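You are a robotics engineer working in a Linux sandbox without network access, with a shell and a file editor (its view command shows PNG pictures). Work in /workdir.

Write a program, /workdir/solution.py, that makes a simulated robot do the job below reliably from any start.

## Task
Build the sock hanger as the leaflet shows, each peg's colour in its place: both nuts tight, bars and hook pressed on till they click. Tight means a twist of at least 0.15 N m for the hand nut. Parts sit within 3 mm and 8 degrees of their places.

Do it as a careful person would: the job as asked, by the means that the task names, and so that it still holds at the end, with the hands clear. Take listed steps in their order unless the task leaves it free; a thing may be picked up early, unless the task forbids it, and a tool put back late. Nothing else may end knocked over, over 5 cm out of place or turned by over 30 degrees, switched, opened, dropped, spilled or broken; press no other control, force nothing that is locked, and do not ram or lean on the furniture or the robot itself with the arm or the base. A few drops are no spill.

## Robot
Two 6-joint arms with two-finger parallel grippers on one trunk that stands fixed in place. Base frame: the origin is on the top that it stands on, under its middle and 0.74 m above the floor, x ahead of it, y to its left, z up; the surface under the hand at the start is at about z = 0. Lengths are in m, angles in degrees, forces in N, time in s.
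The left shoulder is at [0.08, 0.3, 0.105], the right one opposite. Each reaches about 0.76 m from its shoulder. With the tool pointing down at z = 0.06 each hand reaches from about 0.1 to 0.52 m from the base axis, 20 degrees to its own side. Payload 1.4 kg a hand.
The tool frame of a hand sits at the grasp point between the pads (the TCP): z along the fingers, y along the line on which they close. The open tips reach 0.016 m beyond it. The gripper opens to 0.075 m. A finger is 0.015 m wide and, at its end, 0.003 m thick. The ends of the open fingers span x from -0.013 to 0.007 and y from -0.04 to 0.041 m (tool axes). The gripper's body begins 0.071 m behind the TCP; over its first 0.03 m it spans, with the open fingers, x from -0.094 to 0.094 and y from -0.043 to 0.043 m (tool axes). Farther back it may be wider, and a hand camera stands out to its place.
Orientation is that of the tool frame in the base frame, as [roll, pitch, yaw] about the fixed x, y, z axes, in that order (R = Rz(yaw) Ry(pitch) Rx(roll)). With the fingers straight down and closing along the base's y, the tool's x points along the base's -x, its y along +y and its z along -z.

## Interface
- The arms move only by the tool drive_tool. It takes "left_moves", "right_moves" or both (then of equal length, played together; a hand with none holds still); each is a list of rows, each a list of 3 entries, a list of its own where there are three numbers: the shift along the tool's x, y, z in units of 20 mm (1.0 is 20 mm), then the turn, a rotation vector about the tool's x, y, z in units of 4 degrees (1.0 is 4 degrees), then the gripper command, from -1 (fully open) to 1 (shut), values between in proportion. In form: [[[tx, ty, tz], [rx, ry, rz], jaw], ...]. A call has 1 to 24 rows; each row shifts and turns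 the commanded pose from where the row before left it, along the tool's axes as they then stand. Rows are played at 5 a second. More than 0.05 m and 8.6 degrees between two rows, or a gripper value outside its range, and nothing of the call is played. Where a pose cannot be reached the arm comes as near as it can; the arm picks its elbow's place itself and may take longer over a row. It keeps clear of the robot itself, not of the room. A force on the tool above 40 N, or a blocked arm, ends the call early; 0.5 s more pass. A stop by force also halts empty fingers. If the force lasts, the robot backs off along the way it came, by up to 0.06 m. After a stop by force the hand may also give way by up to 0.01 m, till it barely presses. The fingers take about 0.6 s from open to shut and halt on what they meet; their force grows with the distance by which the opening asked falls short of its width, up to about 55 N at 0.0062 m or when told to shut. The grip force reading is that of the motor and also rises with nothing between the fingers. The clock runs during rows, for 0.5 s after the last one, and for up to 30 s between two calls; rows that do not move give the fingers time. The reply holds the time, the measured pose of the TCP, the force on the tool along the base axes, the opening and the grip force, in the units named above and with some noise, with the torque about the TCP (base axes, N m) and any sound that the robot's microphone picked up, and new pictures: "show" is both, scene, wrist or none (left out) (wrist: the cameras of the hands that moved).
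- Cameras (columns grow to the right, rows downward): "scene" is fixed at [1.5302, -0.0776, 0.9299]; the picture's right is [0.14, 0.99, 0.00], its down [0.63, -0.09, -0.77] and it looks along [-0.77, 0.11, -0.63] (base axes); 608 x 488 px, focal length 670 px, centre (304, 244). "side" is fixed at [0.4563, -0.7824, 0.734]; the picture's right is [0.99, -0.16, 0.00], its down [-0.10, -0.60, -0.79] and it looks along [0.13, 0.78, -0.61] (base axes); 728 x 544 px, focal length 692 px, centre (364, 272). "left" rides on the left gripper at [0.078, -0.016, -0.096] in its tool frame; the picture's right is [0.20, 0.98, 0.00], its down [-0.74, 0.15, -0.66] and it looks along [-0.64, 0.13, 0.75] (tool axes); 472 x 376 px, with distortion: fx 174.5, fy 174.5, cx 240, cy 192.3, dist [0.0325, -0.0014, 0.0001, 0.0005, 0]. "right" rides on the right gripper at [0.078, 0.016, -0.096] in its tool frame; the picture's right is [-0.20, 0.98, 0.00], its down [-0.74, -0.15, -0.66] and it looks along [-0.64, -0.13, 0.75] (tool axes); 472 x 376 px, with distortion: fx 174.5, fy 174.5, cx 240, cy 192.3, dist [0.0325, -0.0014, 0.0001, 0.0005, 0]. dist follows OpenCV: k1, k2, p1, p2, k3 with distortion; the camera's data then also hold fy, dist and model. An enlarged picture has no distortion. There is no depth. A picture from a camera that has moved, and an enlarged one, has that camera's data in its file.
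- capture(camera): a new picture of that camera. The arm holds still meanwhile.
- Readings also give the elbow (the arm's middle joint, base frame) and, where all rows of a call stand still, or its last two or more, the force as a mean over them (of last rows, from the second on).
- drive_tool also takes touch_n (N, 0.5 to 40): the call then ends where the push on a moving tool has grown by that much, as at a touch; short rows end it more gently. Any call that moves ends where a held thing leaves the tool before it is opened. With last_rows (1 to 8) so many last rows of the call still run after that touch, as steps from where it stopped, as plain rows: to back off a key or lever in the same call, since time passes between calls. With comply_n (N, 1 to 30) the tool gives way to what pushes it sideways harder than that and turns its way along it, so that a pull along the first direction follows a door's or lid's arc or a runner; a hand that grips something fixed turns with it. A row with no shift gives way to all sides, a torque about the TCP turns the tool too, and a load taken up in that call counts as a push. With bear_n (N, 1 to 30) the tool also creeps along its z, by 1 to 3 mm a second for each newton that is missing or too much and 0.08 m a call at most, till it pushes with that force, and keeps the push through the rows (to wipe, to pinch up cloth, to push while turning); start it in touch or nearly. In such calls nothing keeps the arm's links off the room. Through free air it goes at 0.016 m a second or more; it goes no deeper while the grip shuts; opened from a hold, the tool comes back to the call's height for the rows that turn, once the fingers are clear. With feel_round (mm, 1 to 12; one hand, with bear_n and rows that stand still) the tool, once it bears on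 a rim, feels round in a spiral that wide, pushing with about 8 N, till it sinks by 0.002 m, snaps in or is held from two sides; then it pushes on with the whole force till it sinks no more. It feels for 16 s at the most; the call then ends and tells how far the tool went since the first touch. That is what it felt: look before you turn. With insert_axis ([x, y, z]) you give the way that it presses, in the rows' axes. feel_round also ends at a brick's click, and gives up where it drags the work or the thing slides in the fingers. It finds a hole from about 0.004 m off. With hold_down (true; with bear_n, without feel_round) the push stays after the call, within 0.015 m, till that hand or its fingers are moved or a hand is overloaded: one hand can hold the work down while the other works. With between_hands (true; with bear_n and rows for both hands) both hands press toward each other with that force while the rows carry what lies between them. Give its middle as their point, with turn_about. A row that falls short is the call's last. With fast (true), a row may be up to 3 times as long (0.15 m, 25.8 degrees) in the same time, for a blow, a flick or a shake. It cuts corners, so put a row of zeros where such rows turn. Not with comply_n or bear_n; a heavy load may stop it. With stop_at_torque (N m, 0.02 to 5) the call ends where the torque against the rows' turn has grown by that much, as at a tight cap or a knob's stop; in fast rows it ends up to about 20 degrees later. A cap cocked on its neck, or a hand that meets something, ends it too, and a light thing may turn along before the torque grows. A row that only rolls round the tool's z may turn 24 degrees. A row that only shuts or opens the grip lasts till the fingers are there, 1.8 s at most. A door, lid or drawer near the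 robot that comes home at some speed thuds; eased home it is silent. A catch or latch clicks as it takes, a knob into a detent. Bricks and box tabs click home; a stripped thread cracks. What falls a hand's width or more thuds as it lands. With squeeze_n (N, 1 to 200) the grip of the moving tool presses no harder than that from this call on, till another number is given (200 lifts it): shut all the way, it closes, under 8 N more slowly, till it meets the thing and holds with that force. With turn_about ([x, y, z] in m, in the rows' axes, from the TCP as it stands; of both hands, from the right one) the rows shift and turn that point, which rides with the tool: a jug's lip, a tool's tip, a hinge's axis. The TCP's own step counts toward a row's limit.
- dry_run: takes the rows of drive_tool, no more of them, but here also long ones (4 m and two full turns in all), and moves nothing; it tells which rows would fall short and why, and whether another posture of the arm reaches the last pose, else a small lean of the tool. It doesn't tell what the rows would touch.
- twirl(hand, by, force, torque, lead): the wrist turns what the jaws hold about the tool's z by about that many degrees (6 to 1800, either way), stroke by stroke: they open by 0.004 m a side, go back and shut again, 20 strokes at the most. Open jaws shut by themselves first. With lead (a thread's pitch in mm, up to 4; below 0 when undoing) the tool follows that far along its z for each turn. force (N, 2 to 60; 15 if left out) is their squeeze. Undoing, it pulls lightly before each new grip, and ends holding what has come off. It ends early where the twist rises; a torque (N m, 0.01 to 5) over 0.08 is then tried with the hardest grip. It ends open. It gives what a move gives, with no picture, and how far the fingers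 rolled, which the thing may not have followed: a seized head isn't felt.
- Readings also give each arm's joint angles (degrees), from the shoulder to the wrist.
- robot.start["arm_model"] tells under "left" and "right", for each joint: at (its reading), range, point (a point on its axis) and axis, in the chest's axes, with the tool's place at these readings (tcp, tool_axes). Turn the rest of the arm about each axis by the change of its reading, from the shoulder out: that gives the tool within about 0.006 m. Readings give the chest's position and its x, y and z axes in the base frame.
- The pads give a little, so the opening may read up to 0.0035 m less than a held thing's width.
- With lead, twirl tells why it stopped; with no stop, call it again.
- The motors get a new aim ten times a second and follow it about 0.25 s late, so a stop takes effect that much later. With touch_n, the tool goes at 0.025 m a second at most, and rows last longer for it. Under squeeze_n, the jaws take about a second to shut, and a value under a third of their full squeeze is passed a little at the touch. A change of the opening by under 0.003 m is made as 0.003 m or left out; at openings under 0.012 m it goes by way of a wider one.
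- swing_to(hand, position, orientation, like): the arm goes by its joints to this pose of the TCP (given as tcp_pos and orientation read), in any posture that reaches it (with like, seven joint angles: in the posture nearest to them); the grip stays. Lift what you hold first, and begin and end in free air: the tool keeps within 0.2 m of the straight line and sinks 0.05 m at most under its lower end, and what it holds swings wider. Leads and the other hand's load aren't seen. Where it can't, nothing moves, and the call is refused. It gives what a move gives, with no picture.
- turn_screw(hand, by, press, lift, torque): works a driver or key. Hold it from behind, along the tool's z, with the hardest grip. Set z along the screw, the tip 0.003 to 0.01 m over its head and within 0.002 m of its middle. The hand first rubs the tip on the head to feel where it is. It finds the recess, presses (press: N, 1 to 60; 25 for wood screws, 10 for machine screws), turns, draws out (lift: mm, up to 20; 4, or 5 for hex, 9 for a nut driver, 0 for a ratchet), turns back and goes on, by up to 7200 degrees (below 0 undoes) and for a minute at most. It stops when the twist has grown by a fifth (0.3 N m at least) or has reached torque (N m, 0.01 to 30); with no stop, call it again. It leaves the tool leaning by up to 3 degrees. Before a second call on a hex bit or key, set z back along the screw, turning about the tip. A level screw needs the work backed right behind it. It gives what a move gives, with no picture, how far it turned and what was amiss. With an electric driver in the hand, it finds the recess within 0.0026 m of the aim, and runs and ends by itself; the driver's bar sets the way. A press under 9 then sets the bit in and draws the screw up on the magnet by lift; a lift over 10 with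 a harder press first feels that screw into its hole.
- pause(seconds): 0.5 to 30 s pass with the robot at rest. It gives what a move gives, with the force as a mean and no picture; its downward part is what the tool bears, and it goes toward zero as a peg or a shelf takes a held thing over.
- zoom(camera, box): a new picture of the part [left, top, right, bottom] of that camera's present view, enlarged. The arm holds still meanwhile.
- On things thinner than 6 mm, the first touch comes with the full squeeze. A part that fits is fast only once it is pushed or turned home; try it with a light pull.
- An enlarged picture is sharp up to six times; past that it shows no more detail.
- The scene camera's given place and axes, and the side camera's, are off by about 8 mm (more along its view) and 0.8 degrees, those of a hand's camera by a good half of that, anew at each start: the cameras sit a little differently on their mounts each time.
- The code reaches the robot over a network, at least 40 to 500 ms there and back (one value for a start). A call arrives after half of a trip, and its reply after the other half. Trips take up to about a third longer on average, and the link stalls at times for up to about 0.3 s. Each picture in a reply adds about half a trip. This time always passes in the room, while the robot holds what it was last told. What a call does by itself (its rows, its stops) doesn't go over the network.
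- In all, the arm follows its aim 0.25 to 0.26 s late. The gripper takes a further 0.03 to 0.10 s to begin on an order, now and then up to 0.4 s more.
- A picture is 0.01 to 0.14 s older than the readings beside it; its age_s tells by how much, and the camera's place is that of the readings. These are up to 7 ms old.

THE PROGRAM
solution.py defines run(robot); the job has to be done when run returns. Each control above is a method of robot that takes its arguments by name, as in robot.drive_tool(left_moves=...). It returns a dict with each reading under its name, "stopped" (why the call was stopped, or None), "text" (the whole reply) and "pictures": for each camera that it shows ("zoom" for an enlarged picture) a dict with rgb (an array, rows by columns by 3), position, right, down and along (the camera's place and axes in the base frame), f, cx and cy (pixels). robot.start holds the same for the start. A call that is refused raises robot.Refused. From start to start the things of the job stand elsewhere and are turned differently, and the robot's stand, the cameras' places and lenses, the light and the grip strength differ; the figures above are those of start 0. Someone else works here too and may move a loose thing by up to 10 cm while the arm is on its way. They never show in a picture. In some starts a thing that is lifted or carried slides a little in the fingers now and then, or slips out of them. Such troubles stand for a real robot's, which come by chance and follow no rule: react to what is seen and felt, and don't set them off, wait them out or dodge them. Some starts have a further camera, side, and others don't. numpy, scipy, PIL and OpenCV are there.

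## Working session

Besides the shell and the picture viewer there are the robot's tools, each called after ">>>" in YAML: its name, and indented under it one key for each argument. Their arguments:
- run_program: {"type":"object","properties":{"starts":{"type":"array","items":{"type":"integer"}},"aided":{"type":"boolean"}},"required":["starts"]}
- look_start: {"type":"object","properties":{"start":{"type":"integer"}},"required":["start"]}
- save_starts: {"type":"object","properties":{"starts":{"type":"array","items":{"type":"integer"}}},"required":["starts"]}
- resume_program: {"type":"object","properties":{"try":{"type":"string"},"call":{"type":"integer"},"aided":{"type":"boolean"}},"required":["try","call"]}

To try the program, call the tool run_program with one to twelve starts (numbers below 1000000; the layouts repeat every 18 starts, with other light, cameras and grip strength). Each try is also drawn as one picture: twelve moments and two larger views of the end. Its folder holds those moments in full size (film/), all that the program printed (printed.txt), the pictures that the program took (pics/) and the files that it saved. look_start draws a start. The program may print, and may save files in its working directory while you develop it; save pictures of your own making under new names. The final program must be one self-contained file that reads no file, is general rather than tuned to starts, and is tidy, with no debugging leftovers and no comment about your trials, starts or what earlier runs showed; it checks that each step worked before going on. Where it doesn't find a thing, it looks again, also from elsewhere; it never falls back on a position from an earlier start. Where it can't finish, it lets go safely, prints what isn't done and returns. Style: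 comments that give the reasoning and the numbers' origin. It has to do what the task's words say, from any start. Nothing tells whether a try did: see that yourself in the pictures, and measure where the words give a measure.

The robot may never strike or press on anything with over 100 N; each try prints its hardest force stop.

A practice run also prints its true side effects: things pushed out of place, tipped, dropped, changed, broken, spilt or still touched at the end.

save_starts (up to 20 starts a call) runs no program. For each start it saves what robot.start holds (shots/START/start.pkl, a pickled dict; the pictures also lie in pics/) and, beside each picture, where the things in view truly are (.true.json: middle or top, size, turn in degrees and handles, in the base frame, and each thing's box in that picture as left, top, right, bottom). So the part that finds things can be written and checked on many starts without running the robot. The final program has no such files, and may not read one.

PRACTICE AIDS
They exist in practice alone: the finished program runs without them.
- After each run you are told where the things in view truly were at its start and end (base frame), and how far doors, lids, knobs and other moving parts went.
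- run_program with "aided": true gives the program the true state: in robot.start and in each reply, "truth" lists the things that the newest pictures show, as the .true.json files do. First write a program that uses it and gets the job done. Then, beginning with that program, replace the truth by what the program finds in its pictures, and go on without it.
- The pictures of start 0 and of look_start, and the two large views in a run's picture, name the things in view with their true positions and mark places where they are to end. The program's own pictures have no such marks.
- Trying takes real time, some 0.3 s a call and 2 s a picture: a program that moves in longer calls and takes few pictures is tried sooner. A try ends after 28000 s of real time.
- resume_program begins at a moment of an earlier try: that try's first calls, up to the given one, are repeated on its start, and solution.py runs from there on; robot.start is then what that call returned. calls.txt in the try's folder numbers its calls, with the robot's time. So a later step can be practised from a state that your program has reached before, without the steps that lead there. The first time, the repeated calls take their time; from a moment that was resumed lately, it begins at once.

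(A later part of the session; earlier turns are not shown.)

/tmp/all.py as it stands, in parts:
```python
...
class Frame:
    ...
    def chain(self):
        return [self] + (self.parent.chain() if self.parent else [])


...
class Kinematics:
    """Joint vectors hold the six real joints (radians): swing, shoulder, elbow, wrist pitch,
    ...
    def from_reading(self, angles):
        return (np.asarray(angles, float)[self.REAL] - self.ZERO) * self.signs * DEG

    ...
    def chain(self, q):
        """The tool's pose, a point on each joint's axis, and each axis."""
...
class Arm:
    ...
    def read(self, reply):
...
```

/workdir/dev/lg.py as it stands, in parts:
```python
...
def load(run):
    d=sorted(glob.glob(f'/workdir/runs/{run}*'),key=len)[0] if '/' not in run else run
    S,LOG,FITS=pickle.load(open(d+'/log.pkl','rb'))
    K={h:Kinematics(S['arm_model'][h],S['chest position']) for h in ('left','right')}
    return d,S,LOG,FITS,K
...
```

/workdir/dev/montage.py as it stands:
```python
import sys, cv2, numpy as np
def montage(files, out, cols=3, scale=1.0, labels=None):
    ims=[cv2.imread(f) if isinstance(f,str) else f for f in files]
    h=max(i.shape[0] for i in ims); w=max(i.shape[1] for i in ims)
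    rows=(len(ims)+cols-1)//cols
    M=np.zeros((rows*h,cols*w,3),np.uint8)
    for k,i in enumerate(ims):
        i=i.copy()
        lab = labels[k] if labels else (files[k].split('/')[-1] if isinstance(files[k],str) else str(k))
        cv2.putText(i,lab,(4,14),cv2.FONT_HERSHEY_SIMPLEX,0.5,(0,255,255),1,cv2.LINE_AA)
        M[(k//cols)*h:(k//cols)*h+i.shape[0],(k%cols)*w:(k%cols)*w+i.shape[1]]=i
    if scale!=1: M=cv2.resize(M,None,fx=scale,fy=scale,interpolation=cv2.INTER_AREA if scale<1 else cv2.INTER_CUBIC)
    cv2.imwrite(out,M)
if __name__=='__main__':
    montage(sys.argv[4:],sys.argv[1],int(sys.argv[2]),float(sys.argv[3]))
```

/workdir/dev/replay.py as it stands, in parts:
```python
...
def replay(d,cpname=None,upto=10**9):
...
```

```bash
cd /workdir && grep -n "TROUBLE\|STOPPED\|noroute" runs/060_start16/trace.txt | cut -c1-200;  grep -n "TROUBLE\|STOPPED\|noroute" runs/060_start29/trace.txt | cut -c1-200; grep -n "TROUBLE\|STOPPED\|noroute" runs/060_start28/trace.txt | cut -c1-200 | head
```

```text
333:[239 328s] STOPPED swing_to stopped (left hand): the force on the tool passed its limit at 40 N (the readings are from after the stop); the commanded pose is now the measured one
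474:[489 700s] STOPPED drive_tool stopped in row 5 (right hand): the held thing left the tool; the commanded pose is now the measured one
492:[531 787s] STOPPED drive_tool stopped in row 12 (right hand): the torque grew by the amount asked; the commanded pose is now the measured one
497:[541 800s] STOPPED drive_tool stopped in row 3 (right hand): the torque grew by the amount asked; the commanded pose is now the measured one
553:[664 1064s] STOPPED drive_tool stopped in row 4 (left hand): the torque grew by the amount asked; the commanded pose is now the measured one
557:[670 1071s] STOPPED drive_tool stopped in row 3 (left hand): the torque grew by the amount asked; the commanded pose is now the measured one
596:[718 1127s] TROUBLE the blue peg is not seen in the hand
683:[834 1257s] TROUBLE the yellow peg is not seen in the hand
701:[868 1291s] TROUBLE the yellow peg is not seen in the hand
860:[1114 1535s] noroute [ 91.12 -35.92 116.54  50.49  63.67  70.07] {'own': 29.4}
861:[1114 1535s] noroute [-82.57  34.81  42.58  39.07 -48.33  10.59] {'corners21': 9.5}
863:[1115 1567s] STOPPED drive_tool stopped in row 5 (left hand): the force on the tool changed by as much as was asked; the commanded pose now lies on the row's line, as far along as the tool got
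864:[1118 1572s] TROUBLE no free way for the left arm
256:[153 258s] TROUBLE the bar is not seen in the hand
288:[193 305s] TROUBLE the bar is not seen in the hand
298:[217 337s] TROUBLE the bar is not seen in the hand
542:[655 1050s] STOPPED drive_tool stopped in row 10 (right hand): the torque grew by the amount asked; the commanded pose is now the measured one
546:[662 1060s] STOPPED drive_tool stopped in row 5 (right hand): the torque grew by the amount asked; the commanded pose is now the measured one
593:[777 1345s] STOPPED drive_tool stopped in row 16 (left hand): the torque grew by the amount asked; the commanded pose is now the measured one
597:[784 1359s] STOPPED drive_tool stopped in row 12 (left hand): the held thing left the tool; the commanded pose is now the measured one
601:[790 1370s] STOPPED drive_tool stopped in row 8 (left hand): the torque grew by the amount asked; the commanded pose is now the measured one
605:[796 1378s] STOPPED drive_tool stopped in row 3 (left hand): the torque grew by the amount asked; the commanded pose is now the measured one
501:[571 816s] STOPPED drive_tool stopped in row 14 (right hand): the torque grew by the amount asked; the commanded pose is now the measured one
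505:[579 826s] STOPPED drive_tool stopped in row 3 (right hand): the torque grew by the amount asked; the commanded pose is now the measured one
557:[702 1082s] STOPPED drive_tool stopped in row 15 (left hand): the torque grew by the amount asked; the commanded pose is now the measured one
561:[712 1095s] STOPPED drive_tool stopped in row 8 (left hand): the torque grew by the amount asked; the commanded pose is now the measured one
678:[917 1339s] TROUBLE the jaws did not close on the yellow peg
785:[993 1437s] TROUBLE the red peg sticks in its slot
900:[1047 1520s] STOPPED drive_tool stopped in row 2 (left hand): the force on the tool changed by as much as was asked; the commanded pose now lies on the row's line, as far along as the tool got
901:[1049 1522s] STOPPED drive_tool stopped in row 2 (left hand): the force on the tool changed by as much as was asked; the commanded pose now lies on the row's line, as far along as the tool got
902:[1051 1524s] STOPPED drive_tool stopped in row 2 (left hand): the force on the tool changed by as much as was asked; the commanded pose now lies on the row's line, as far along as the tool got
903:[1053 1526s] STOPPED drive_tool stopped in row 2 (left hand): the force on the tool changed by as much as was asked; the commanded pose now lies on the row's line, as far along as the tool got
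```

```bash
cd /workdir && grep -v "fit .* \(blue\|yellow\|red\|bar\|post\|hook\|nut\):" runs/060_start593456/trace.txt | grep -v "fit .* leaflet:.*cpu0.[01]$" | grep -v " locate " | awk '{n=substr($1,2)+0} n>=20&&n<=48' | cut -c1-210 | head -60; echo; sed -n 322,345p runs/060_start16/trace.txt | cut -c1-220; sed -n 853,875p runs/060_start16/trace.txt | cut -c1-220
```

```text
[23 33s] fit 48 0.94/142 cam:8.8,0.2 cpu0.1
[25 34s] fit 49 0.94/175 cam:0.8,0.5 cpu0.0
[27 34s] fit 50 0.83/839 cam:3.8,0.2 cpu0.2
[27 34s] fit 51 0.99/191 spine:0.3,0.1(0.99/191) cpu0.0
[31 42s] fit 62 0.92/718 left:5.4,0.9 cpu0.3
[34 45s] fit 63 0.79/500 left:4.8,0.9 cpu0.1
[34 45s] checkpoint ready
[34 45s] cpu 28
[35 45s] colours ('blue', 'yellow', 'red') [3.48 3.25 3.54] [3.48 3.61 3.27]
[37 70s] fit 144 0.85/281 left:3.7,0.5 cpu0.1
[39 70s] fit 145 0.89/1394 left:2.6,0.3 cam:1.0,0.0 leaflet:1.4,0.1(0.75/207) cpu0.5
[39 70s] leaflet [ -87.94 -183.79    0.     -0.      0.      7.9 ]
[40 70s] colours ('blue', 'yellow', 'red') [0.87 1.98 1.25] [7.16 6.45 1.25]
[40 70s] checkpoint read
[40 70s] cpu 1
[40 70s] plan leaflet 2.3 36 [('left', [-87.0, -178.0, 0.0], (74, 18), 46), ('left', [-718.0, 212.0, 0.0], (74, 66), 94)]
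[41 74s] EXTRA {'left hand out of reach, approached as far as the arm can': 'row 4 (row 4: joint 4 at its end (1 is at the shoulder); short by 0.015 m and 4.0 degrees)'}
[43 74s] fit 146 0.89/1257 left:2.4,0.4 cam:0.2,0.0 leaflet:3.8,0.0(0.73/190) cpu0.3
[43 74s] leaflet [ -84.14 -183.19    0.     -0.      0.      7.88]
[45 76s] TROUBLE out of the left arm's reach
[46 76s] leaflet 0.55
[46 76s] plan leaflet 2.4 34 [('left', [-84.0, -177.0, 0.0], (74, 18), 42), ('left', [-718.0, 212.0, 0.0], (74, 66), 95)]
[46 76s] noroute [-178.52  -20.75   72.01  206.8   -40.59  -87.1 ] {}
[46 76s] noroute [-85.54  23.83  70.03   8.29 -50.99  -4.5 ] {'leaflet20': 26.3}
[46 76s] route cpu 16.2
[46 76s] TROUBLE no free way for the left arm
[47 76s] leaflet 0.56
[47 76s] plan leaflet 2.8 34 [('left', [-88.0, -178.0, -0.0], (71, 19), 37), ('left', [-718.0, 212.0, 0.0], (71, 67), 92)]
[47 76s] noroute [-178.52  -20.75   72.01  206.8   -40.59  -87.1 ] {}
[47 76s] noroute [-86.95  23.85  66.88  16.52 -53.33  -8.76] {'leaflet20': 25.1, 'trunk22': 27.4}
[47 76s] route cpu 16.3
[47 76s] TROUBLE no free way for the left arm
[48 76s] leaflet 0.56
[48 76s] plan leaflet 3.3 57 [('left', [-88.0, -178.0, -0.0], (71, 19), 33), ('left', [-718.0, 212.0, 0.0], (71, 67), 94)]
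[48 76s] noroute [-178.52  -20.75   72.01  206.8   -40.59  -87.1 ] {}
[48 76s] noroute [-85.99  25.58  64.48  16.83 -52.42  -8.3 ] {'leaflet20': 25.1}
[48 76s] route cpu 18.9
[48 76s] TROUBLE no free way for the left arm

[229 319s]   push right 22 [ -3.53  -2.4  -21.12] [-1.72  2.92  0.32] [-3.8 -0.7 20.7] [-0.18  9.57  5.27 14.55  3.9   0.34]
[230 320s]   push right 23 [ -4.39  -2.17 -20.25] [-0.93 -0.17  0.35] [ 2.4  0.3 20.6] [ 0.49  7.84  6.19 15.47  4.36 -0.34]
[231 321s]   push right 24 [ -3.88  -2.52 -20.41] [0.72 1.61 0.23] [ 3.6  1.6 22.3] [-0.42  8.36  6.44 16.31  3.62  0.51]
[232 322s] EXTRA {'heard': 'snap'}
[232 322s]   push right 25 [ -5.08  -2.5  -28.36] [-3.09  2.36  0.41] [-5.  -2.1 22.7] [ 0.4  10.26  5.51 16.82  5.03 -0.44]
[233 322s]   push right 17 [ -2.65  -3.12 -16.38] [-0.49  0.7   0.14] [ 3.8  2.3 16.7] [-0.15  5.94  4.48 10.93  3.26 -0.24]
[234 323s]   push right 9 [ -1.31  -3.05 -17.69] [-0.96  0.42 -0.05] [-4.8 -2.2 12.7] [ 0.31  4.46  2.49  4.59  1.65 -0.22]
[235 324s]   push right 4 [ -1.06  -3.1  -13.19] [-0.41 -0.06  0.06] [ 0.6 -1.1  0.1] [0.08 0.91 1.2  1.48 0.05 0.26]
[236 325s]   push left 7 [ -1.51  -2.14 -14.99] [0.56 1.99 0.07] [-3.7  3.4  4.6] [-0.25  2.62  0.43  1.58  0.26 -0.5 ]
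[237 326s]   push left 10 [ -1.32  -1.72 -15.93] [-1.94  0.51 -0.25] [ 1.9 -3.5  8.2] [0.43 1.57 2.31 1.46 1.79 0.1 ]
[238 327s]   push left 13 [ -1.33  -2.5  -17.96] [ 0.65 -0.94  0.01] [ 2.   0.4 10.8] [-0.24  2.57  2.67  2.87  1.42 -0.83]
[239 328s] STOPPED swing_to stopped (left hand): the force on the tool passed its limit at 40 N (the readings are from after the stop); the commanded pose is now the measured one
[239 328s] EXTRA {'heard': 'snap'}
[239 328s]   push left 14 [ -0.04  -0.93 -12.72] [0.51 2.07 0.02] [ 1.2 -1.2  1.2] None
[240 329s]   push left 6 [ -1.2   -1.96 -13.04] [0.08 0.79 0.06] [ 1.6 -6.2 16.5] [0.5  0.11 2.06 0.1  1.51 0.62]
[241 330s]   push left 4 [-1.16 -1.69 -9.73] [ 0.27  0.15 -0.05] [ 0.8 -1.8  1.2] [ 0.5   0.24  1.39 -0.14  1.37  0.56]
[242 330s]   push right 1.5 [-1.23 -3.47 -9.5 ] [-1.02  0.26  0.04] [-6.6 -2.   0. ] [ 0.05  1.64 -1.02  1.35 -0.3   0.57]
[243 331s]   push left 1.5 [-1.25 -0.91 -7.87] [-0.27  0.64 -0.02] [-3.8  2.1 -1.3] [ 0.18  1.   -0.83  0.77  0.3   0.37]
[244 332s]   push right 0 [-1.03 -3.13 -6.37] [-1.28  0.38  0.02] [-7.5 -2.2 -1. ] [ 0.09  0.5  -0.33 -0.6  -0.57  0.66]
[245 333s]   push left 0 [-0.81 -0.88 -2.4 ] [-0.24  0.43 -0.01] [-0.3 -0.6 -0.1] [ 0.19 -1.37 -0.75  0.15 -0.67  0.13]
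[252 339s] fit 215 0.86/761 tray:2.6,0.3(0.91/369) cpu0.3
[252 339s] tray [-0.67 -2.55 -0.    0.   -0.   -0.3 ]
[255 341s] fit 216 0.92/847 right:1.0,0.2 cam:1.5,0.1 bar:0.6,1.6(0.88/228) spine:1.5,0.7(0.95/218) cpu0.4
[255 341s] bar [ 0.22 -0.6  -0.09 -1.02 -1.19 -0.43] spine [-0.52 -0.1   0.42  1.32 -0.01  0.1 ]
[1106 1524s] checkpoint over
[1106 1524s] cpu 1
[1106 1524s] plan leaflet 6.6 118 [('left', [-738.0, 201.0, -0.0], (74, 67), 102), ('left', [-63.0, -178.0, 0.0], (74, 14), 29)]
[1109 1528s] fit 435 0.87/384 left:1.5,0.7 cam:2.1,0.0 leaflet:1.0,0.3(0.93/230) cpu0.1
[1109 1528s] leaflet [-743.26  203.21    0.     -0.01   -0.     56.5 ]
[1114 1535s] fit 436 0.89/300 left:0.2,0.1 cam:0.4,0.0 leaflet:8.5,1.3(0.98/155) cpu0.1
[1114 1535s] leaflet [-738.2   211.91   33.21    0.34   -1.09   55.42]
[1114 1535s] noroute [ 91.12 -35.92 116.54  50.49  63.67  70.07] {'own': 29.4}
[1114 1535s] noroute [-82.57  34.81  42.58  39.07 -48.33  10.59] {'corners21': 9.5}
[1114 1535s] route cpu 52.9
[1115 1567s] STOPPED drive_tool stopped in row 5 (left hand): the force on the tool changed by as much as was asked; the commanded pose now lies on the row's line, as far along as the tool got
[1118 1572s] TROUBLE no free way for the left arm
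[1119 1572s] fit 437 0.92/76 leaflet:11.7,0.9(0.92/76) cpu0.0
[1119 1572s] fit 438 0.92/76 leaflet:12.0,0.6(0.92/76) cpu0.0
[1119 1572s] fit 439 0.93/76 leaflet:14.1,0.8(0.93/76) cpu0.0
[1119 1572s] fit 440 0.93/76 leaflet:10.4,1.3(0.93/76) cpu0.0
[1119 1572s] fit 441 0.93/76 leaflet:11.8,1.8(0.93/76) cpu0.0
[1119 1572s] fit 442 0.93/76 leaflet:13.4,0.2(0.93/76) cpu0.0
[1119 1572s] fit 443 0.93/76 leaflet:9.3,0.1(0.93/76) cpu0.0
[1119 1572s] fit 444 0.95/76 leaflet:17.4,2.2(0.95/76) cpu0.0
[1119 1572s] fit 445 0.93/76 leaflet:11.2,0.0(0.93/76) cpu0.0
[1119 1572s] fit 446 0.93/76 leaflet:19.2,2.1(0.93/76) cpu0.0
[1119 1572s] fit 447 0.93/76 leaflet:9.7,2.1(0.93/76) cpu0.0
```

```bash
cd /workdir && cat src/60_arm.py
```

```text
# ---------------------------------------------------------------- the arms

class Trouble(Exception):
    """A step did not work out."""

    def report(self):
        print(f'Trying again, as {self}.')


class Camera:
    def __init__(self, name, picture, frame):
        self.name, self.frame = name, frame
        self.f, self.centre = picture['f'], np.array([picture['cx'], picture['cy']])
        self.size = np.array(np.shape(picture['rgb'])[1::-1])

    def box_round(self, points):
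        """The part of the picture that holds these points, in the picture's own shape."""
        local = apply(inv(self.frame.world()), points)
        pixels = np.clip(self.centre + self.f * local[:, :2] / np.maximum(local[:, 2:], 0.01), 0, self.size)
        half = self.size / 2 * np.clip(np.max(np.ptp(pixels, axis=0) / self.size), 1 / 6, 1)
        middle = np.clip((pixels.min(0) + pixels.max(0)) / 2, half, self.size - half)
        return [int(round(v)) for v in (*(middle - half), *(middle + half))]


class Arm:
    """Joint vectors come in three kinds: as aimed (`aim`), as read (`q`), and as they truly are.
    Friction parts the first two; offsets, sag and play part the last two."""

    STIFFNESS = np.array([80, 80, 80, 10, 10, 10])  # N m a radian, from pressing on the mat
    MASSES = np.array([1.3, 0.85, 0.8, 0.8])  # kg, rough: the three links and the hand
    # How far a joint's aim is ahead of it, when it comes to rest going back and going forth.
    LAG = np.array([[-0.25, -1.3, -0.7, -0.64, -0.37, -0.25], [0.25, 0.75, 0.42, 0.22, 0.31, 0.25]]) * DEG
    BAND = (LAG[1] - LAG[0]) / 2
    SCATTER = np.array([0.1, 0.13, 0.4, 0.38, 0.1, 0.1]) * DEG  # how much that differs from move to move
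    # The errors that the pictures reveal: the base's pose and, for each joint, its offset, its sag for each N m,
    # its gear's slack, and what is left over near one posture. Their sizes are from fits of the hand to pictures.
    BASE, OFFSET, SAG, SLACK, PLAY = (slice(i, i + 6) for i in range(0, 30, 6))
    SLACK_SIZE = np.array([0.135, 0.01, 0.01, 0.01, 0.06, 0.05]) * DEG  # weight takes it up in the middle joints
    PLAY_SIZE = np.array([0.1, 0.15, 0.2, 0.3, 0.25, 0.25]) * DEG
    ERROR_SIZES = np.r_[np.array([14, 8, 4]) * MM, np.array([0.4, 0.5, 1]) * DEG, np.array([0.5, 0.7, 0.7, 3, 1.8, 2.8]) * DEG,
                        np.array([0.01, 0.1, 0.15, 0.8, 0.8, 0.8]) * DEG, 0.5 * SLACK_SIZE, PLAY_SIZE]

    def __init__(self, robot, side):
        start, self.robot, self.side = robot.start, robot, side
        self.kin = Kinematics(start['arm_model'][side], start['chest position'])
        if side == 'right':
            self.kin.low[0] = -48 * DEG  # any farther, the hand is past the table's edge, among things that aren't mapped
        self.errors, self.slack = np.zeros(30), np.zeros(6)
        self.errors[self.SLACK] = self.SLACK_SIZE
        self.errors[self.SAG] = np.array([0, 0.1, 0.15, 0.6, 0.6, 0.6]) * DEG
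        self.lag, self.lag_var = self.LAG.copy(), np.tile(0.3 * self.BAND, (2, 1)) ** 2

        self.hand = Frame(self.tool_reading(start), name=side)
        self.told_mount = inv(self.hand.T) @ camera_pose(start['pictures'][side])
        self.camera = Camera(side, start['pictures'][side], Frame(self.told_mount.copy(), spread(5, 0.5), self.hand))
        self.palm = Frame(np.eye(4), None, self.hand, palm_shape(self.told_mount), 'palm')
        self.palm_skin = self.palm.shape.skin(16 * MM)
        self.extremes = np.concatenate([self.palm.shape.solids[0].corners[4:], self.palm.shape.solids[-1].corners[::2]])
        self.fingers = [Frame(np.eye(4), None, self.hand, FINGER_SHAPES[s], 'finger') for s in (-1, 1)]
        self.links = [Frame(np.eye(4), shape=shape, name='link') for shape in LINK_SHAPES]
        self.foot = Frame(shift(*self.kin.base), shape=FOOT_SHAPE, name='foot')
        self.aim, self.jaw = None, -1.0
        self.load, self.held, self.taken = None, 0.0, None  # what it holds; its width and pose in the hand when it was taken
        self.bear()

        # The hand is degrees off its reading; yet pointing down straight ahead, its tips are off by millimetres only.
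        self.q = self.seen_at = self.kin.joints(self.hand.T) * (0, 1, 1, 1, 0, 0)
        cov, rates = np.diag(self.ERROR_SIZES ** 2), self.error_rates()[:3]
        at_tips = rates @ cov @ rates.T + (7 * MM) ** 2 * np.eye(3)
        self.cov = self.first_cov = cov - cov @ rates.T @ np.linalg.solve(at_tips, rates @ cov)
        self.strayed = 0.0
        self.read(start)

    def bodies(self):
        return [self.palm] + self.fingers + self.links

    # --- where the hand truly is

    def bear(self, force=(0, 0, 0), point=(0, 0, 0)):
        """From now on the joints are aimed so as to stand a force (base axes) at a point of the tool."""
        self.outer = np.array(force, float), np.array(point, float)

    def outer_torques(self, q):
        force, point = self.outer
        return force @ self.kin.jacobian(q, apply(self.kin.tool(q), point))[:3]

    def strength(self, q, point):
        """How hard a point of the tool can press down. A joint that is aimed 23 degrees past its place
        counts as blocked, and the robot stops at 40 N, which its reading reaches some newtons early."""
        levers = self.kin.jacobian(q, apply(self.kin.tool(q), point))[2]
        return min(34.0, 20 * DEG / np.abs(levers / self.STIFFNESS).max())

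    def torques(self, q):
        """What the arm's weight and the outer force put on each joint."""
        T, points, axes = self.kin.chain(q)
        centres = np.r_[(points[1:4] + points[2:5]) / 2, [apply(T, (-0.035, 0, -0.1))]]
        weights = np.einsum('jk,jmk->jm', axes, np.cross(centres - points[:, None], -9.81 * UP)) * self.MASSES
        return np.sum(weights * (np.arange(4) >= np.array([0, 0, 1, 2, 3, 3])[:, None]), 1) + self.outer_torques(q)

    def bend(self, q, way=0):
        """True joints less read ones. In its gear's slack a joint lags the way that it last went."""
        return (self.errors[self.OFFSET] + self.errors[self.PLAY] + self.errors[self.SAG] * self.torques(q)
                - self.errors[self.SLACK] * np.where(way, way, self.slack))

    def base(self):
        return step_pose(shift(*self.kin.base), self.errors[self.BASE]) @ shift(*-self.kin.base)

    def joints(self, tools=None):
        """True joints for true tool poses (the present one if left out)."""
        return self.kin.joints(inv(self.base()) @ (self.hand.T if tools is None else tools))

    def reading_for(self, true, way=0):
        return true - self.bend(true - self.bend(self.q), way)

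    def error_rates(self):
        """How the hand moves, along its own axes, with each of the errors."""
        true = self.q + self.bend(self.q)
        T, J = self.kin.tool(true), self.kin.jacobian(true)
        base = np.eye(6)
        base[:3, 3:] = np.cross(np.eye(3), T[:3, 3] - self.kin.base).T
        return np.kron(np.eye(2), T[:3, :3].T) @ np.c_[base, J, J * self.torques(self.q), -J * self.slack, J]

    def set_joints(self, q):
        # What the other errors leave over holds for some 20 degrees round the posture of the last look.
        strayed = max(self.strayed, np.abs(q - self.seen_at).max())
        scale = np.ones(30)
        scale[self.PLAY] = kept = math.exp((self.strayed - strayed) / (20 * DEG))
        moved = np.abs(q - self.q).max() > 0.1 * DEG
        self.errors, self.cov, self.strayed = self.errors * scale, self.cov * np.outer(scale, scale), strayed
        self.cov[self.PLAY, self.PLAY] += np.diag(self.PLAY_SIZE ** 2) * (1 - kept ** 2 + 0.04 * moved)
        self.slack = np.clip(self.slack + (q - self.q) / self.SLACK_SIZE, -1, 1)
        self.q = q
        self.place()

    def place(self):
        T, points, axes = self.kin.chain(self.q + self.bend(self.q))
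        H = self.error_rates()
        self.hand.T, self.hand.cov = self.base() @ T, H @ self.cov @ H.T + spread(0.05, 0.02)
        for link, a, b in zip(self.links, points[1:], points[2:]):
            link.T = self.base() @ pose(np.c_[np.cross(axes[1], unit(b - a)), axes[1], unit(b - a)], a)

    def learn_place(self, before, cov):
        """Takes a fitted pose of the hand (it was thought at `before`) into the errors."""
        gain = self.cov @ self.error_rates().T @ np.linalg.inv(self.hand.cov)
        fitted = self.hand.T
        self.cov = self.cov - gain @ (self.hand.cov - cov) @ gain.T
        self.errors = self.errors + gain @ pose_step(before, fitted)
        self.place()
        self.errors[self.PLAY] += np.nan_to_num(self.joints(fitted) - self.joints())
        self.seen_at, self.strayed = self.q, 0.0
        self.place()

    def trust(self, cov):
        self.cov = cov
        self.place()

    def tool_reading(self, reply):
        angles = Rotation.from_euler('xyz', reply[self.side + '_orientation'], degrees=True)
        return pose(angles.as_matrix(), reply[self.side + '_tcp_pos'])

    def read(self, reply):
        # The tool's pose is told ten times finer than the joint angles are.
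        q = self.kin.joints(self.tool_reading(reply))
        told = self.kin.from_reading(reply[self.side + '_joint angles'])
        self.set_joints(q if np.all(np.abs(q - told) < 0.5 * DEG) else told)
        self.width, self.force = reply[self.side + '_grip_width'], np.array(reply[self.side + '_wrist_force'])
        for finger, side in zip(self.fingers, (-1, 1)):
            finger.T = shift(y=side * self.width / 2)

    # --- the arm as an obstacle

    def skin(self, opening):
        return np.concatenate([self.palm_skin] + [FINGER_SKINS[s] + (0, s * opening / 2, 0) for s in (-1, 1)])

    def layout(self, joints):
        """Tool poses, and points along the links, for a batch of true joints."""
        tools, points, _ = self.kin.chain(joints)
        parts = np.linspace(0, 1, 6)[:, None, None, None]
        along = points[:, 1:4] + parts * (points[:, 2:5] - points[:, 1:4])
        return self.base() @ tools, apply(self.base(), np.moveaxis(along, 0, 1).reshape(len(tools), -1, 3))

    # --- moving

    def raised(self, T, height):
        """A tool pose lifted by the shoulder alone. Unlike a straight lift, this is never out of reach."""
        out, base = unit((apply(T, -TCP_FROM_WRIST) - self.kin.base) * (1, 1, 0)), shift(*self.kin.base)
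        return base @ pose(rot_exp(np.cross(out, UP) * height / (out @ (T[:3, 3] - self.kin.base)))) @ inv(base) @ T

    def hover(self, T, back=8 * MM):
        """Where the open fingers are clear of what they hold at T; a finger that is underneath has to be drawn out."""
        return T @ shift(z=-0.03) if abs(T[2, 1]) > 0.45 else self.raised(T @ shift(z=-back), 0.022)

    def aim_for(self, q, way=0):
        """The aim that brings the readings to q, for joints that come moving this way (-1, 0 or 1)."""
        back, forth = self.lag
        return q + (back + forth + way * (forth - back)) / 2 - self.outer_torques(q) / self.STIFFNESS

    def learn_lag(self, before, way):
        """Each joint that was sent one way shows how far it trails that way (a Kalman filter for each)."""
        self.lag_var += min(1.0, 0.003 + np.abs(self.q - before).max() / (60 * DEG)) * (0.15 * self.BAND) ** 2
        if self.aim is not None:
            gain = self.lag_var / (self.lag_var + self.SCATTER ** 2) * (np.array([[-1], [1]]) == way)
            miss = np.clip(self.aim - self.aim_for(self.q, way), -3 * self.SCATTER, 3 * self.SCATTER)
            self.lag = np.clip(self.lag + gain * miss, self.LAG - self.BAND, self.LAG + self.BAND)
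            self.lag_var *= 1 - gain

    def swing(self, aim):
        """Sets the joints' aim outright, whatever it was before."""
        T = self.kin.tool(aim)
        reply = self.robot.swing_to(hand=self.side, position=T[:3, 3].tolist(), like=self.kin.to_reading(aim),
                                    orientation=Rotation.from_matrix(T[:3, :3]).as_euler('xyz', degrees=True).tolist())
        self.aim = aim
        return self.took(reply)

    def regain_aim(self):
        """Rows start from the aim, so a lost one is set anew; failing that, it is close to the readings."""
        if self.aim is None:
            with contextlib.suppress(self.robot.Refused):
                self.swing(self.aim_for(self.q))
        if self.aim is None:
            self.aim = self.aim_for(self.q)

    def took(self, reply):
        self.read(reply)
        if reply['stopped'] or any(key.startswith(self.side + ' hand out of reach') for key in reply):
            self.aim = None  # the robot has changed the aim, and doesn't tell to what
        if self.load is not None and ('left the tool' in str(reply['stopped']) or self.width < min(2 * MM, self.held - MM)):
            part, self.load = self.load, None
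            part.T, part.parent = part.world(), ROOM
            self.bear()
            raise Trouble(f'the {part} slipped from the fingers')
        return reply

    def nudge(self, T, free=True):
        """One step to a tool pose, each joint aimed past its mark by what friction holds back.
        A joint that is right already is aimed at its place, where friction keeps it."""
        true = self.joints(T)
        if self.kin.margin(true) < -6 * DEG:
            raise Trouble(f'out of the {self.side} arm\'s reach')
        before, step = self.q, self.reading_for(true) - self.q
        way = np.sign(step) * (np.abs(step) > 0.3 * self.SCATTER)
        try:
            reply = self.swing(self.aim_for(self.reading_for(true, way), way))
        except self.robot.Refused as refusal:
            raise Trouble(f'the {self.side} arm would not move ({refusal})')
        self.learn_lag(before, way * free)
        return reply

    def settle(self, T, within=1.5 * MM, tries=6):
        """Nudges till the TCP is this close to a pose along each axis; every step scatters a little."""
        for _ in range(tries):
            turn = np.linalg.norm(pose_step(self.hand.T, T)[3:])
            if np.all(np.abs(T[:3, 3] - self.hand.T[:3, 3]) < within) and turn < 1.5 * DEG:
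                break
            self.nudge(T)

    def play(self, aims, **options):
        """Plays joint aims as rows, halving steps that are too long for one; the present aim holds still."""
        self.regain_aim()
        aims = list(aims)
        while True:
            tools = self.kin.tool(np.array([self.aim] + aims))
            steps = [np.round(pose_step(a, b), 9) for a, b in zip(tools, tools[1:])]
            long = [np.linalg.norm(s[:3]) > 0.049 or np.linalg.norm(s[3:]) > 8.5 * DEG for s in steps]
            if not any(long):
                break
            i = long.index(True)
            aims.insert(i, (([self.aim] + aims)[i] + aims[i]) / 2)
        rows = [[(s[:3] / 0.02).tolist(), (s[3:] / (4 * DEG)).tolist(), float(self.jaw)] for s in steps]
        for first in range(0, len(rows), 24):
            try:
                reply = self.robot.drive_tool(**{self.side + '_moves': rows[first:first + 24]}, **options)
            except self.robot.Refused as refusal:
                raise Trouble(f'the {self.side} arm would not move ({refusal})')
            self.aim = aims[:first + 24][-1]
            self.took(reply)
            if self.aim is None:
                break
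        return reply

    def follow(self, path, pace=1.0, free=True, **options):
        """Goes along a dense path of true joints, easing in and out; at pace 1, a row is 3/4 of the longest allowed.
        Only a `free` move, which touches nothing, shows how far the joints trail."""
        tools = self.kin.tool(path)
        steps = np.array([pose_step(a, b) for a, b in zip(tools, tools[1:])])
        cost = np.maximum(np.linalg.norm(steps[:, :3], axis=1) / 0.038, np.linalg.norm(steps[:, 3:], axis=1) / (6.5 * DEG))
        done = np.r_[0, np.cumsum(np.maximum(cost, np.abs(np.diff(path, axis=0)).max(1) / (9 * DEG)) + 1e-9)] / pace
        count = 2
        while True:
            speed = np.minimum(1, np.minimum(0.45 * np.arange(1, count + 1), 0.3 * np.arange(count, 0, -1)))
            if speed.sum() >= done[-1]:
                break
            count += 1
        marks = np.cumsum(speed) / speed.sum() * done[-1]
        before, way, aims = self.q, np.zeros(6), []
        stuck = before
        for true in np.transpose([np.interp(marks, done, column) for column in path.T]):
            want = self.reading_for(true)
            way = np.where(np.abs(want - stuck) > 0.15 * DEG, np.sign(want - stuck), way)
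            stuck = np.where(np.abs(want - stuck) > 0.15 * DEG, want, stuck)
            aims.append(np.clip(self.aim_for(self.reading_for(true, way), way), self.kin.low, self.kin.high))
        reply = self.play(aims, **options)
        self.slack = np.where(way, way, self.slack)
        self.place()
        self.learn_lag(before, way * free)
        return reply

    def line(self, A, B):
        """True joints along the straight way between two tool poses."""
        step = pose_step(A, B)
        count = int(max(np.linalg.norm(step[:3]) / 0.012, np.linalg.norm(step[3:]) / (3 * DEG))) + 2
        return self.joints(np.array([step_pose(A, part * step) for part in np.linspace(0, 1, count)]))

    def slide(self, T, pace=0.6, **options):
        path = self.line(self.hand.T, T)
        if self.kin.margin(path).min() < -6 * DEG:
            raise Trouble(f'out of the {self.side} arm\'s reach')
        return self.follow(path, pace, **options)

    def set_jaws(self, opening, squeeze=None):
        self.jaw = float(np.clip(1 - 2 * opening / FULL_OPENING, -1, 1))
        self.regain_aim()
        return self.play([self.aim], **({'squeeze_n': squeeze} if squeeze else {}))
```

```bash
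cd /workdir && cat src/40_kinematics.py; grep -n "ACROSS" src/*.py; cat > /tmp/l.py <<'E'
import pickle,numpy as np
S,log,fits=pickle.load(open('runs/060_start593456/log.pkl','rb'))
for n,nm,k,r,note in log:
    if 30<=n<=46 and nm!='zoom':
        print(n,nm,len(k.get('left_moves',[])),r.get('left_joint angles'),r.get('left_tcp_pos'),r.get('left_orientation'),r.get('stopped'),[ (a,b) for a,b in r.items() if 'reach' in a])
print({k:(v['range'] if isinstance(v,dict) and 'range' in v else v) for k,v in enumerate(S['arm_model']['left']['joints'])} if 'joints' in S['arm_model']['left'] else S['arm_model']['left'])
E
python3 /tmp/l.py; grep -l "out of reach, approached" runs/*/trace.txt | xargs grep -c "out of reach, approached" | tail -40
```

```text
# ---------------------------------------------------------------- kinematics

# Link lengths (m), worked out from the joint axes in arm_model.
SHOULDER, UPPER_ARM, FOREARM, WRIST = 0.02, 0.264, 0.25224, 0.0739
FOREARM_BEND = 13.76 * DEG
TCP_FROM_WRIST = np.array([0.044, 0.0, 0.1664])


def turns(axis, angles):
    """Rotation matrices about x, y or z (0, 1, 2) for an array of angles."""
    out = np.zeros(np.shape(angles) + (3, 3))
    i, j = (axis + 1) % 3, (axis + 2) % 3
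    out[..., axis, axis] = 1
    out[..., i, i] = out[..., j, j] = np.cos(angles)
    out[..., j, i], out[..., i, j] = np.sin(angles), -np.sin(angles)
    return out


def poses(rot, pos):
    rot, pos = np.asarray(rot), np.asarray(pos, float)
    out = np.zeros(np.broadcast_shapes(rot.shape[:-2], pos.shape[:-1]) + (4, 4))
    out[..., :3, :3], out[..., :3, 3], out[..., 3, 3] = rot, pos, 1
    return out


def pointing(heading, tilt, roll=0.0):
    """Tool axes for fingers that lean out of the vertical by `tilt`, toward `heading`."""
    return turns(2, heading) @ turns(1, np.pi - np.asarray(tilt)) @ turns(2, roll)


def crook(q):
    """How far the elbow is from straight."""
    return q[..., 2] - FOREARM_BEND


class Kinematics:
    """Joint vectors hold the six real joints (radians): swing, shoulder, elbow, wrist pitch,
    wrist yaw and roll, signed alike for both arms. All methods take batches."""

    REAL = [0, 1, 3, 4, 5, 6]
    ZERO = np.array([0, 0, 0, 0, 90, 0])

    def __init__(self, model, chest):
        mirror = np.sign(model['axis'][0][2])
        self.signs = np.array([mirror, 1, 1, 1, mirror, mirror])
        self.base = np.add(chest, [*model['point'][0][:2], model['point'][1][2]]).round(3)
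        self.low, self.high = np.sort([self.from_reading(side) for side in np.transpose(model['range'])], 0)

    def from_reading(self, angles):
        return (np.asarray(angles, float)[self.REAL] - self.ZERO) * self.signs * DEG

    def to_reading(self, q):
        return np.insert(q / DEG * self.signs + self.ZERO, 2, 0.0).tolist()

    def chain(self, q):
        """The tool's pose, a point on each joint's axis, and each axis."""
        q = np.moveaxis(np.asarray(q, float), -1, 0)
        swing = turns(2, q[0])
        links = [swing @ turns(1, a) for a in (q[1], q[1] + q[2] - FOREARM_BEND, q[1] + q[2] + q[3])]
        points = [self.base + 0 * swing[..., 0], self.base + SHOULDER * swing[..., 0]]
        for link, length in zip(links, (UPPER_ARM, FOREARM, WRIST)):
            points.append(points[-1] + length * link[..., 2])
        rot = links[2] @ turns(0, q[4]) @ turns(2, q[5])
        axes = [swing[..., 2]] + 3 * [swing[..., 1]] + [links[2][..., 0], rot[..., 2]]
        return poses(rot, points[-1] + rot @ TCP_FROM_WRIST), np.stack(points + points[-1:], -2), np.stack(axes, -2)

    def tool(self, q):
        return self.chain(q)[0]

    def jacobian(self, q, point=None):
        """Shift of a point on the tool (the TCP if left out) and turn, per radian of each joint."""
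        T, points, axes = self.chain(q)
        return np.r_[np.cross(axes, (T[:3, 3] if point is None else point) - points).T, axes.T]

    def joints(self, T):
        """The elbow-up posture for a tool pose; NaN where the arm is too short."""
        rot = T[..., :3, :3]
        wrist = T[..., :3, 3] - rot @ TCP_FROM_WRIST - self.base
        swing = np.arctan2(wrist[..., 1], wrist[..., 0])
        rot = turns(2, -swing) @ rot
        pitch = np.arctan2(rot[..., 0, 2], rot[..., 2, 2]) % (2 * math.pi)
        yaw, roll = -np.arcsin(np.clip(rot[..., 1, 2], -1, 1)), np.arctan2(rot[..., 1, 0], rot[..., 1, 1])
        out = np.hypot(wrist[..., 0], wrist[..., 1]) - SHOULDER - WRIST * np.sin(pitch)
        up = wrist[..., 2] - WRIST * np.cos(pitch)
        cosine = (out ** 2 + up ** 2 - UPPER_ARM ** 2 - FOREARM ** 2) / (2 * UPPER_ARM * FOREARM)
        bend = np.arccos(np.where(np.abs(cosine) < 1, cosine, np.nan))
        shoulder = np.arctan2(out, up) - np.arctan2(FOREARM * np.sin(bend), UPPER_ARM + FOREARM * np.cos(bend))
        elbow = bend + FOREARM_BEND
        return np.stack([swing, shoulder, elbow, pitch - shoulder - elbow, yaw, roll], -1)

    def margin(self, q):
        """How far the nearest joint is from its stop (radians). A straight elbow counts as one, and so does
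        the wrist's fold: where its pitch and yaw add up to over 145 degrees, the pitch stays short of its aim."""
        fold = np.abs(q[..., 3:5]).sum(-1)
        room = np.minimum(np.minimum(q - self.low, self.high - q).min(-1), np.minimum(crook(q) - 12 * DEG, 142 * DEG - fold))
        return np.nan_to_num(room, nan=-1.0)
src/75_finding.py:133:ACROSS = np.array([-8, -25, 70, 76, 32, 100]) * DEG  # the left hand then overlooks the space between the arms, from 0.4 m up
src/75_finding.py:243:        self.travel(left, ACROSS, 0.02)
32 drive_tool 10 [53.4, 12.7, 0.0, 81.8, 44.4, 122.2, 35.2] [0.3821, -0.0211, 0.208] [-175.3, 50.3, 176.4] None []
36 drive_tool 20 [7.7, -25.3, 0.0, 68.1, 71.3, 58.9, -101.3] [0.3021, 0.2176, 0.4744] [110.5, 1.6, 49.4] None []
41 drive_tool 24 [-1.2, -38.1, 0.0, 68.3, 66.8, 51.4, -94.0] [0.2196, 0.2339, 0.5295] [95.5, 0.3, 52.4] None [('left hand out of reach, approached as far as the arm can', 'row 4 (row 4: joint 4 at its end (1 is at the shoulder); short by 0.015 m and 4.0 degrees)')]
44 swing_to 0 [-1.5, -38.1, 0.0, 68.2, 67.0, 50.8, -94.3] [0.2193, 0.2331, 0.5294] [95.5, 0.3, 52.1] None []
45 drive_tool 1 [-1.4, -38.1, 0.0, 68.2, 67.0, 50.9, -94.2] [0.2193, 0.2332, 0.5295] [95.5, 0.3, 52.1] None []
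{'at': [0.34, 23.85, 0.0, 78.17, 76.95, 88.96, 0.7], 'range': [[-148.0, 173.0], [-88.0, 118.0], [0.0, 0.0], [2.0, 175.0], [-88.0, 88.0], [2.0, 178.0], [-118.0, 118.0]], 'point': [[0.06, 0.3, -0.0409], [0.08, 0.2999, 0.0], [0.08, 0.2999, 0.0], [0.1868, 0.2992, 0.2415], [0.4389, 0.2978, 0.2491], [0.4797, 0.2975, 0.1759], [0.4408, 0.2971, 0.1399]], 'axis': [[0.0, 0.0, -1.0], [0.0059, 1.0, 0.0], [0.0, 0.0, 0.0], [0.0059, 1.0, 0.0], [0.0059, 1.0, 0.0], [0.9998, -0.0059, 0.0179], [-0.0178, 0.0183, 0.9997]], 'slides': [False, False, False, False, False, False, False], 'tcp': [0.3992, 0.2944, 0.0081], 'tool_axes': [[-0.9998, -0.0063, -0.0177], [-0.006, 0.9998, -0.0184], [0.0178, -0.0183, -0.9997]]}
runs/011_start2/trace.txt:2
runs/034_start7/trace.txt:1
runs/035_start7/trace.txt:2
runs/038_start1/trace.txt:1
runs/038_start14/trace.txt:4
runs/039_start9/trace.txt:1
runs/041_start15/trace.txt:4
runs/045_start0/trace.txt:2
runs/045_start6/trace.txt:9
runs/057_start5/trace.txt:1
runs/059_start0/trace.txt:5
runs/059_start11/trace.txt:7
runs/059_start2/trace.txt:4
runs/060_start18/trace.txt:1
runs/060_start29/trace.txt:3
runs/060_start593456/trace.txt:1
```

```bash
cd /workdir && for r in 045_start6 057_start5 059_start0 059_start11 059_start2 060_start18 060_start29; do echo "== $r"; grep "out of reach, approached" runs/$r/trace.txt | sed 's/hand out of reach, approached as far as the arm can//' | cut -c1-200; done; cat > /tmp/rr.py <<'E'
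exec(open('/workdir/dev/replay.py').read())
for d in sorted(glob.glob('runs/060_*')+glob.glob('runs/054_*')):
    S,log,fits=pickle.load(open(d+'/log.pkl','rb'))
    K={s:Kinematics(S['arm_model'][s],S['chest position']) for s in('left','right')}
    out=[]
    for n,nm,k,r,note in log:
        for s in K:
            if s+'_joint angles' in r:
                q=K[s].from_reading(r[s+'_joint angles']); p=K[s].chain(q)[1][4]-K[s].base
                rad=p[0]*math.cos(q[0])+p[1]*math.sin(q[0])
                if rad<0.08 and s+'_moves' in k: out.append((n,s[0],round(rad*1e3),any('reach' in x for x in r)))
    print(d,out[:10])
E
python3 /tmp/rr.py
```

```text
== 045_start6
[1109 1642s] EXTRA {'left ': "row 20 (row 20: the arm would meet the robot's body; short by 0.016 m and 3.0 degrees)"}
[1113 1645s] EXTRA {'left ': "row 1 (row 1: the arm would meet the robot's body; short by 0.005 m and 1.0 degrees)"}
[1127 1658s] EXTRA {'left ': "row 11 (row 11: the arm would meet the robot's body; short by 0.021 m and 5.0 degrees)"}
[1131 1661s] EXTRA {'left ': "row 1 (row 1: the arm would meet the robot's body; short by 0.007 m and 1.0 degrees)"}
[1145 1676s] EXTRA {'left ': "row 10 (row 10: the arm would meet the robot's body; short by 0.014 m and 3.0 degrees)"}
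[1149 1678s] EXTRA {'left ': "row 1 (row 1: the arm would meet the robot's body; short by 0.006 m and 1.0 degrees)"}
[1163 1692s] EXTRA {'left ': "row 11 (row 11: the arm would meet the robot's body; short by 0.008 m and 2.0 degrees)"}
[1167 1695s] EXTRA {'left ': "row 1 (row 1: the arm would meet the robot's body; short by 0.004 m and 1.0 degrees)"}
[1178 1708s] EXTRA {'left ': "row 6 (row 6: the arm can't take that pose from this posture; short by 0.005 m and 5.0 degrees)"}
== 057_start5
[124 192s] EXTRA {'right ': "row 3 (row 3: the arm would meet the robot's body; short by 0.003 m and 1.0 degrees)", 'the right forearm leant on something, up to 20 N': ''}
== 059_start0
[184 330s] EXTRA {'right ': "row 1 (row 1: the arm can't take that pose from this posture; short by 0.0 m and 3.0 degrees)"}
[245 454s] EXTRA {'right ': "row 1 (row 1: the arm can't take that pose from this posture; short by 0.0 m and 3.0 degrees)"}
[258 482s] EXTRA {'right ': "row 1 (row 1: the arm can't take that pose from this posture; short by 0.0 m and 3.0 degrees)"}
[289 546s] EXTRA {'right ': "row 1 (row 1: the arm can't take that pose from this posture; short by 0.0 m and 3.0 degrees)"}
[302 573s] EXTRA {'right ': "row 1 (row 1: the arm can't take that pose from this posture; short by 0.0 m and 3.0 degrees)"}
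== 059_start11
[178 351s] EXTRA {'right ': "row 1 (row 1: the arm can't take that pose from this posture; short by 0.0 m and 3.0 degrees)"}
[183 362s] EXTRA {'right ': "row 1 (row 1: the arm can't take that pose from this posture; short by 0.0 m and 3.0 degrees)"}
[188 372s] EXTRA {'right ': "row 1 (row 1: the arm can't take that pose from this posture; short by 0.0 m and 3.0 degrees)"}
[210 423s] EXTRA {'right ': "row 1 (row 1: the arm can't take that pose from this posture; short by 0.0 m and 3.0 degrees)"}
[215 433s] EXTRA {'right ': "row 1 (row 1: the arm can't take that pose from this posture; short by 0.0 m and 3.0 degrees)"}
[225 455s] EXTRA {'right ': "row 1 (row 1: the arm can't take that pose from this posture; short by 0.0 m and 3.0 degrees)"}
[277 571s] EXTRA {'right ': "row 1 (row 1: the arm can't take that pose from this posture; short by 0.0 m and 3.0 degrees)"}
== 059_start2
[431 852s] EXTRA {'left ': "row 1 (row 1: the arm can't take that pose from this posture; short by 0.0 m and 3.0 degrees)"}
[442 881s] EXTRA {'left ': "row 1 (row 1: the arm can't take that pose from this posture; short by 0.0 m and 3.0 degrees)"}
[447 895s] EXTRA {'left ': "row 1 (row 1: the arm can't take that pose from this posture; short by 0.0 m and 3.0 degrees)"}
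[476 976s] EXTRA {'left ': "row 1 (row 1: the arm can't take that pose from this posture; short by 0.0 m and 3.0 degrees)"}
== 060_start18
[410 554s] EXTRA {'right ': "row 1 (row 1: the arm can't take that pose from this posture; short by 0.0 m and 3.0 degrees)"}
== 060_start29
[506 706s] EXTRA {'right ': "row 1 (row 1: the arm can't take that pose from this posture; short by 0.0 m and 3.0 degrees)"}
[511 717s] EXTRA {'right ': "row 1 (row 1: the arm can't take that pose from this posture; short by 0.0 m and 3.0 degrees)"}
[516 728s] EXTRA {'right ': "row 1 (row 1: the arm can't take that pose from this posture; short by 0.0 m and 3.0 degrees)"}
runs/054_start19 []
runs/054_start37 []
runs/054_start38 []
runs/054_start42 []
runs/054_start43 []
runs/054_start44 []
runs/054_start45 [(43, 'l', 54, False)]
runs/054_start48 []
runs/054_start50 []
runs/054_start593456 []
runs/060_start12 []
runs/060_start13 [(37, 'l', 65, False)]
runs/060_start14 []
runs/060_start15 []
runs/060_start16 []
runs/060_start17 [(37, 'l', 70, False)]
runs/060_start18 []
runs/060_start22 []
runs/060_start25 []
runs/060_start28 [(49, 'l', 64, False)]
runs/060_start29 [(57, 'l', 56, False)]
runs/060_start593456 [(41, 'l', 2, True), (45, 'l', 1, False)]
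```

```bash
cd /workdir && grep -n -B4 -A4 "out of reach, approached" runs/060_start29/trace.txt | cut -c1-170 | head -40; cat > /tmp/l.py <<'E'
import pickle,numpy as np
S,log,fits=pickle.load(open('runs/060_start29/log.pkl','rb'))
for n,nm,k,r,note in log:
    if 499<=n<=512 and nm!='zoom':
        m=k.get('right_moves',[])
        print(n,nm,len(m),np.round(m[0][0],2) if m else '',np.round(m[0][1],2) if m else k.get('like') and np.round(k['like'],1),r.get('right_joint angles'),r.get('right_grip_width'),r.get('stopped'),[b[:20] for a,b in r.items() if 'reach' in a])
print(S['arm_model']['right']['range'])
E
python3 /tmp/l.py
```

```text
487-[498 688s] fit 279 0.83/395 right:3.9,1.0 nut:1.0,0.1(0.79/33) spine:0.7,0.5(0.85/68) cpu0.3
488-[498 688s] nut [37.93  0.62 11.5 ] 1880
489-[501 694s]   turn 15 69 0.0212 None ['stopped']
490-[505 704s]   turn 15 69 0.0202 None ['stopped']
491:[506 706s] EXTRA {'right hand out of reach, approached as far as the arm can': "row 1 (row 1: the arm can't take that pose from this posture; short by 0.0 m and 3.0 d
492-[510 716s]   turn 15 68 0.0212 None ['stopped']
493:[511 717s] EXTRA {'right hand out of reach, approached as far as the arm can': "row 1 (row 1: the arm can't take that pose from this posture; short by 0.0 m and 3.0 d
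494-[515 727s]   turn 15 69 0.0202 None ['stopped']
495:[516 728s] EXTRA {'right hand out of reach, approached as far as the arm can': "row 1 (row 1: the arm can't take that pose from this posture; short by 0.0 m and 3.0 d
496-[521 739s]   turn 15 69 0.0216 None ['stopped']
497-[524 744s] fit 280 0.81/380 right:1.5,0.2 nut:0.4,0.0(1.00/3) spine:0.3,0.5(0.85/71) cpu0.3
498-[524 744s] nut [37.86  0.59 10.17] 1537
499-[526 750s]   turn 15 68 0.0198 None ['stopped']
499 swing_to 0  [ 15.3  42.1   0.   64.6  40.   30.6 -53.6] [15.0, 41.4, 0.0, 64.4, 40.0, 30.0, -53.7] 0.0338 None []
500 drive_tool 1 [0. 0. 0.] [0. 0. 0.] [15.1, 41.5, 0.0, 64.4, 40.2, 30.1, -53.9] 0.0212 None []
501 drive_tool 12 [-0.24  0.07 -0.14] [0.55 0.13 0.14] [32.8, 18.6, 0.0, 106.5, -11.6, 102.5, 5.9] 0.0212 None []
502 drive_tool 1 [0. 0. 0.] [0. 0. 0.] [32.7, 18.5, 0.0, 106.5, -11.7, 102.4, 5.7] 0.0346 None []
503 drive_tool 12 [-1.18 -0.22 -0.37] [-0.97 -0.95 -0.23] [14.6, 40.8, 0.0, 65.0, 40.2, 29.8, -54.1] 0.0346 None []
504 drive_tool 1 [0. 0. 0.] [0. 0. 0.] [14.6, 41.2, 0.0, 64.4, 40.3, 29.3, -54.2] 0.0202 None []
505 drive_tool 12 [-0.21  0.17  0.14] [0.55 0.28 0.15] [33.0, 18.2, 0.0, 106.9, -12.1, 102.7, 5.7] 0.0202 None []
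506 drive_tool 1 [0. 0. 0.] [0. 0. 0.] [32.9, 18.1, 0.0, 106.9, -12.1, 102.6, 5.5] 0.0338 None ['row 1 (row 1: the ar']
507 swing_to 0  [ 32.9  18.2   0.  106.5 -12.  102.6   5.5] [32.8, 18.1, 0.0, 106.8, -12.1, 102.6, 5.5] 0.0338 None []
508 drive_tool 12 [ 0.57 -0.29  0.32] [-0.72  0.34 -0.15] [14.7, 41.0, 0.0, 65.3, 39.7, 29.9, -53.9] 0.0338 None []
509 drive_tool 1 [0. 0. 0.] [0. 0. 0.] [14.6, 41.5, 0.0, 64.3, 40.5, 29.5, -54.1] 0.0212 None []
510 drive_tool 12 [-0.2   0.18  0.14] [0.56 0.33 0.17] [32.8, 18.3, 0.0, 106.8, -11.7, 102.3, 5.8] 0.0212 None []
511 drive_tool 1 [0. 0. 0.] [0. 0. 0.] [32.8, 18.2, 0.0, 106.8, -11.8, 102.2, 5.6] 0.0342 None ['row 1 (row 1: the ar']
512 swing_to 0  [ 32.8  18.5   0.  106.4 -11.6 102.2   5.5] [32.8, 18.3, 0.0, 106.8, -11.7, 102.2, 5.6] 0.0342 None []
[[-148.0, 173.0], [-88.0, 118.0], [0.0, 0.0], [2.0, 175.0], [-88.0, 88.0], [2.0, 178.0], [-118.0, 118.0]]
```

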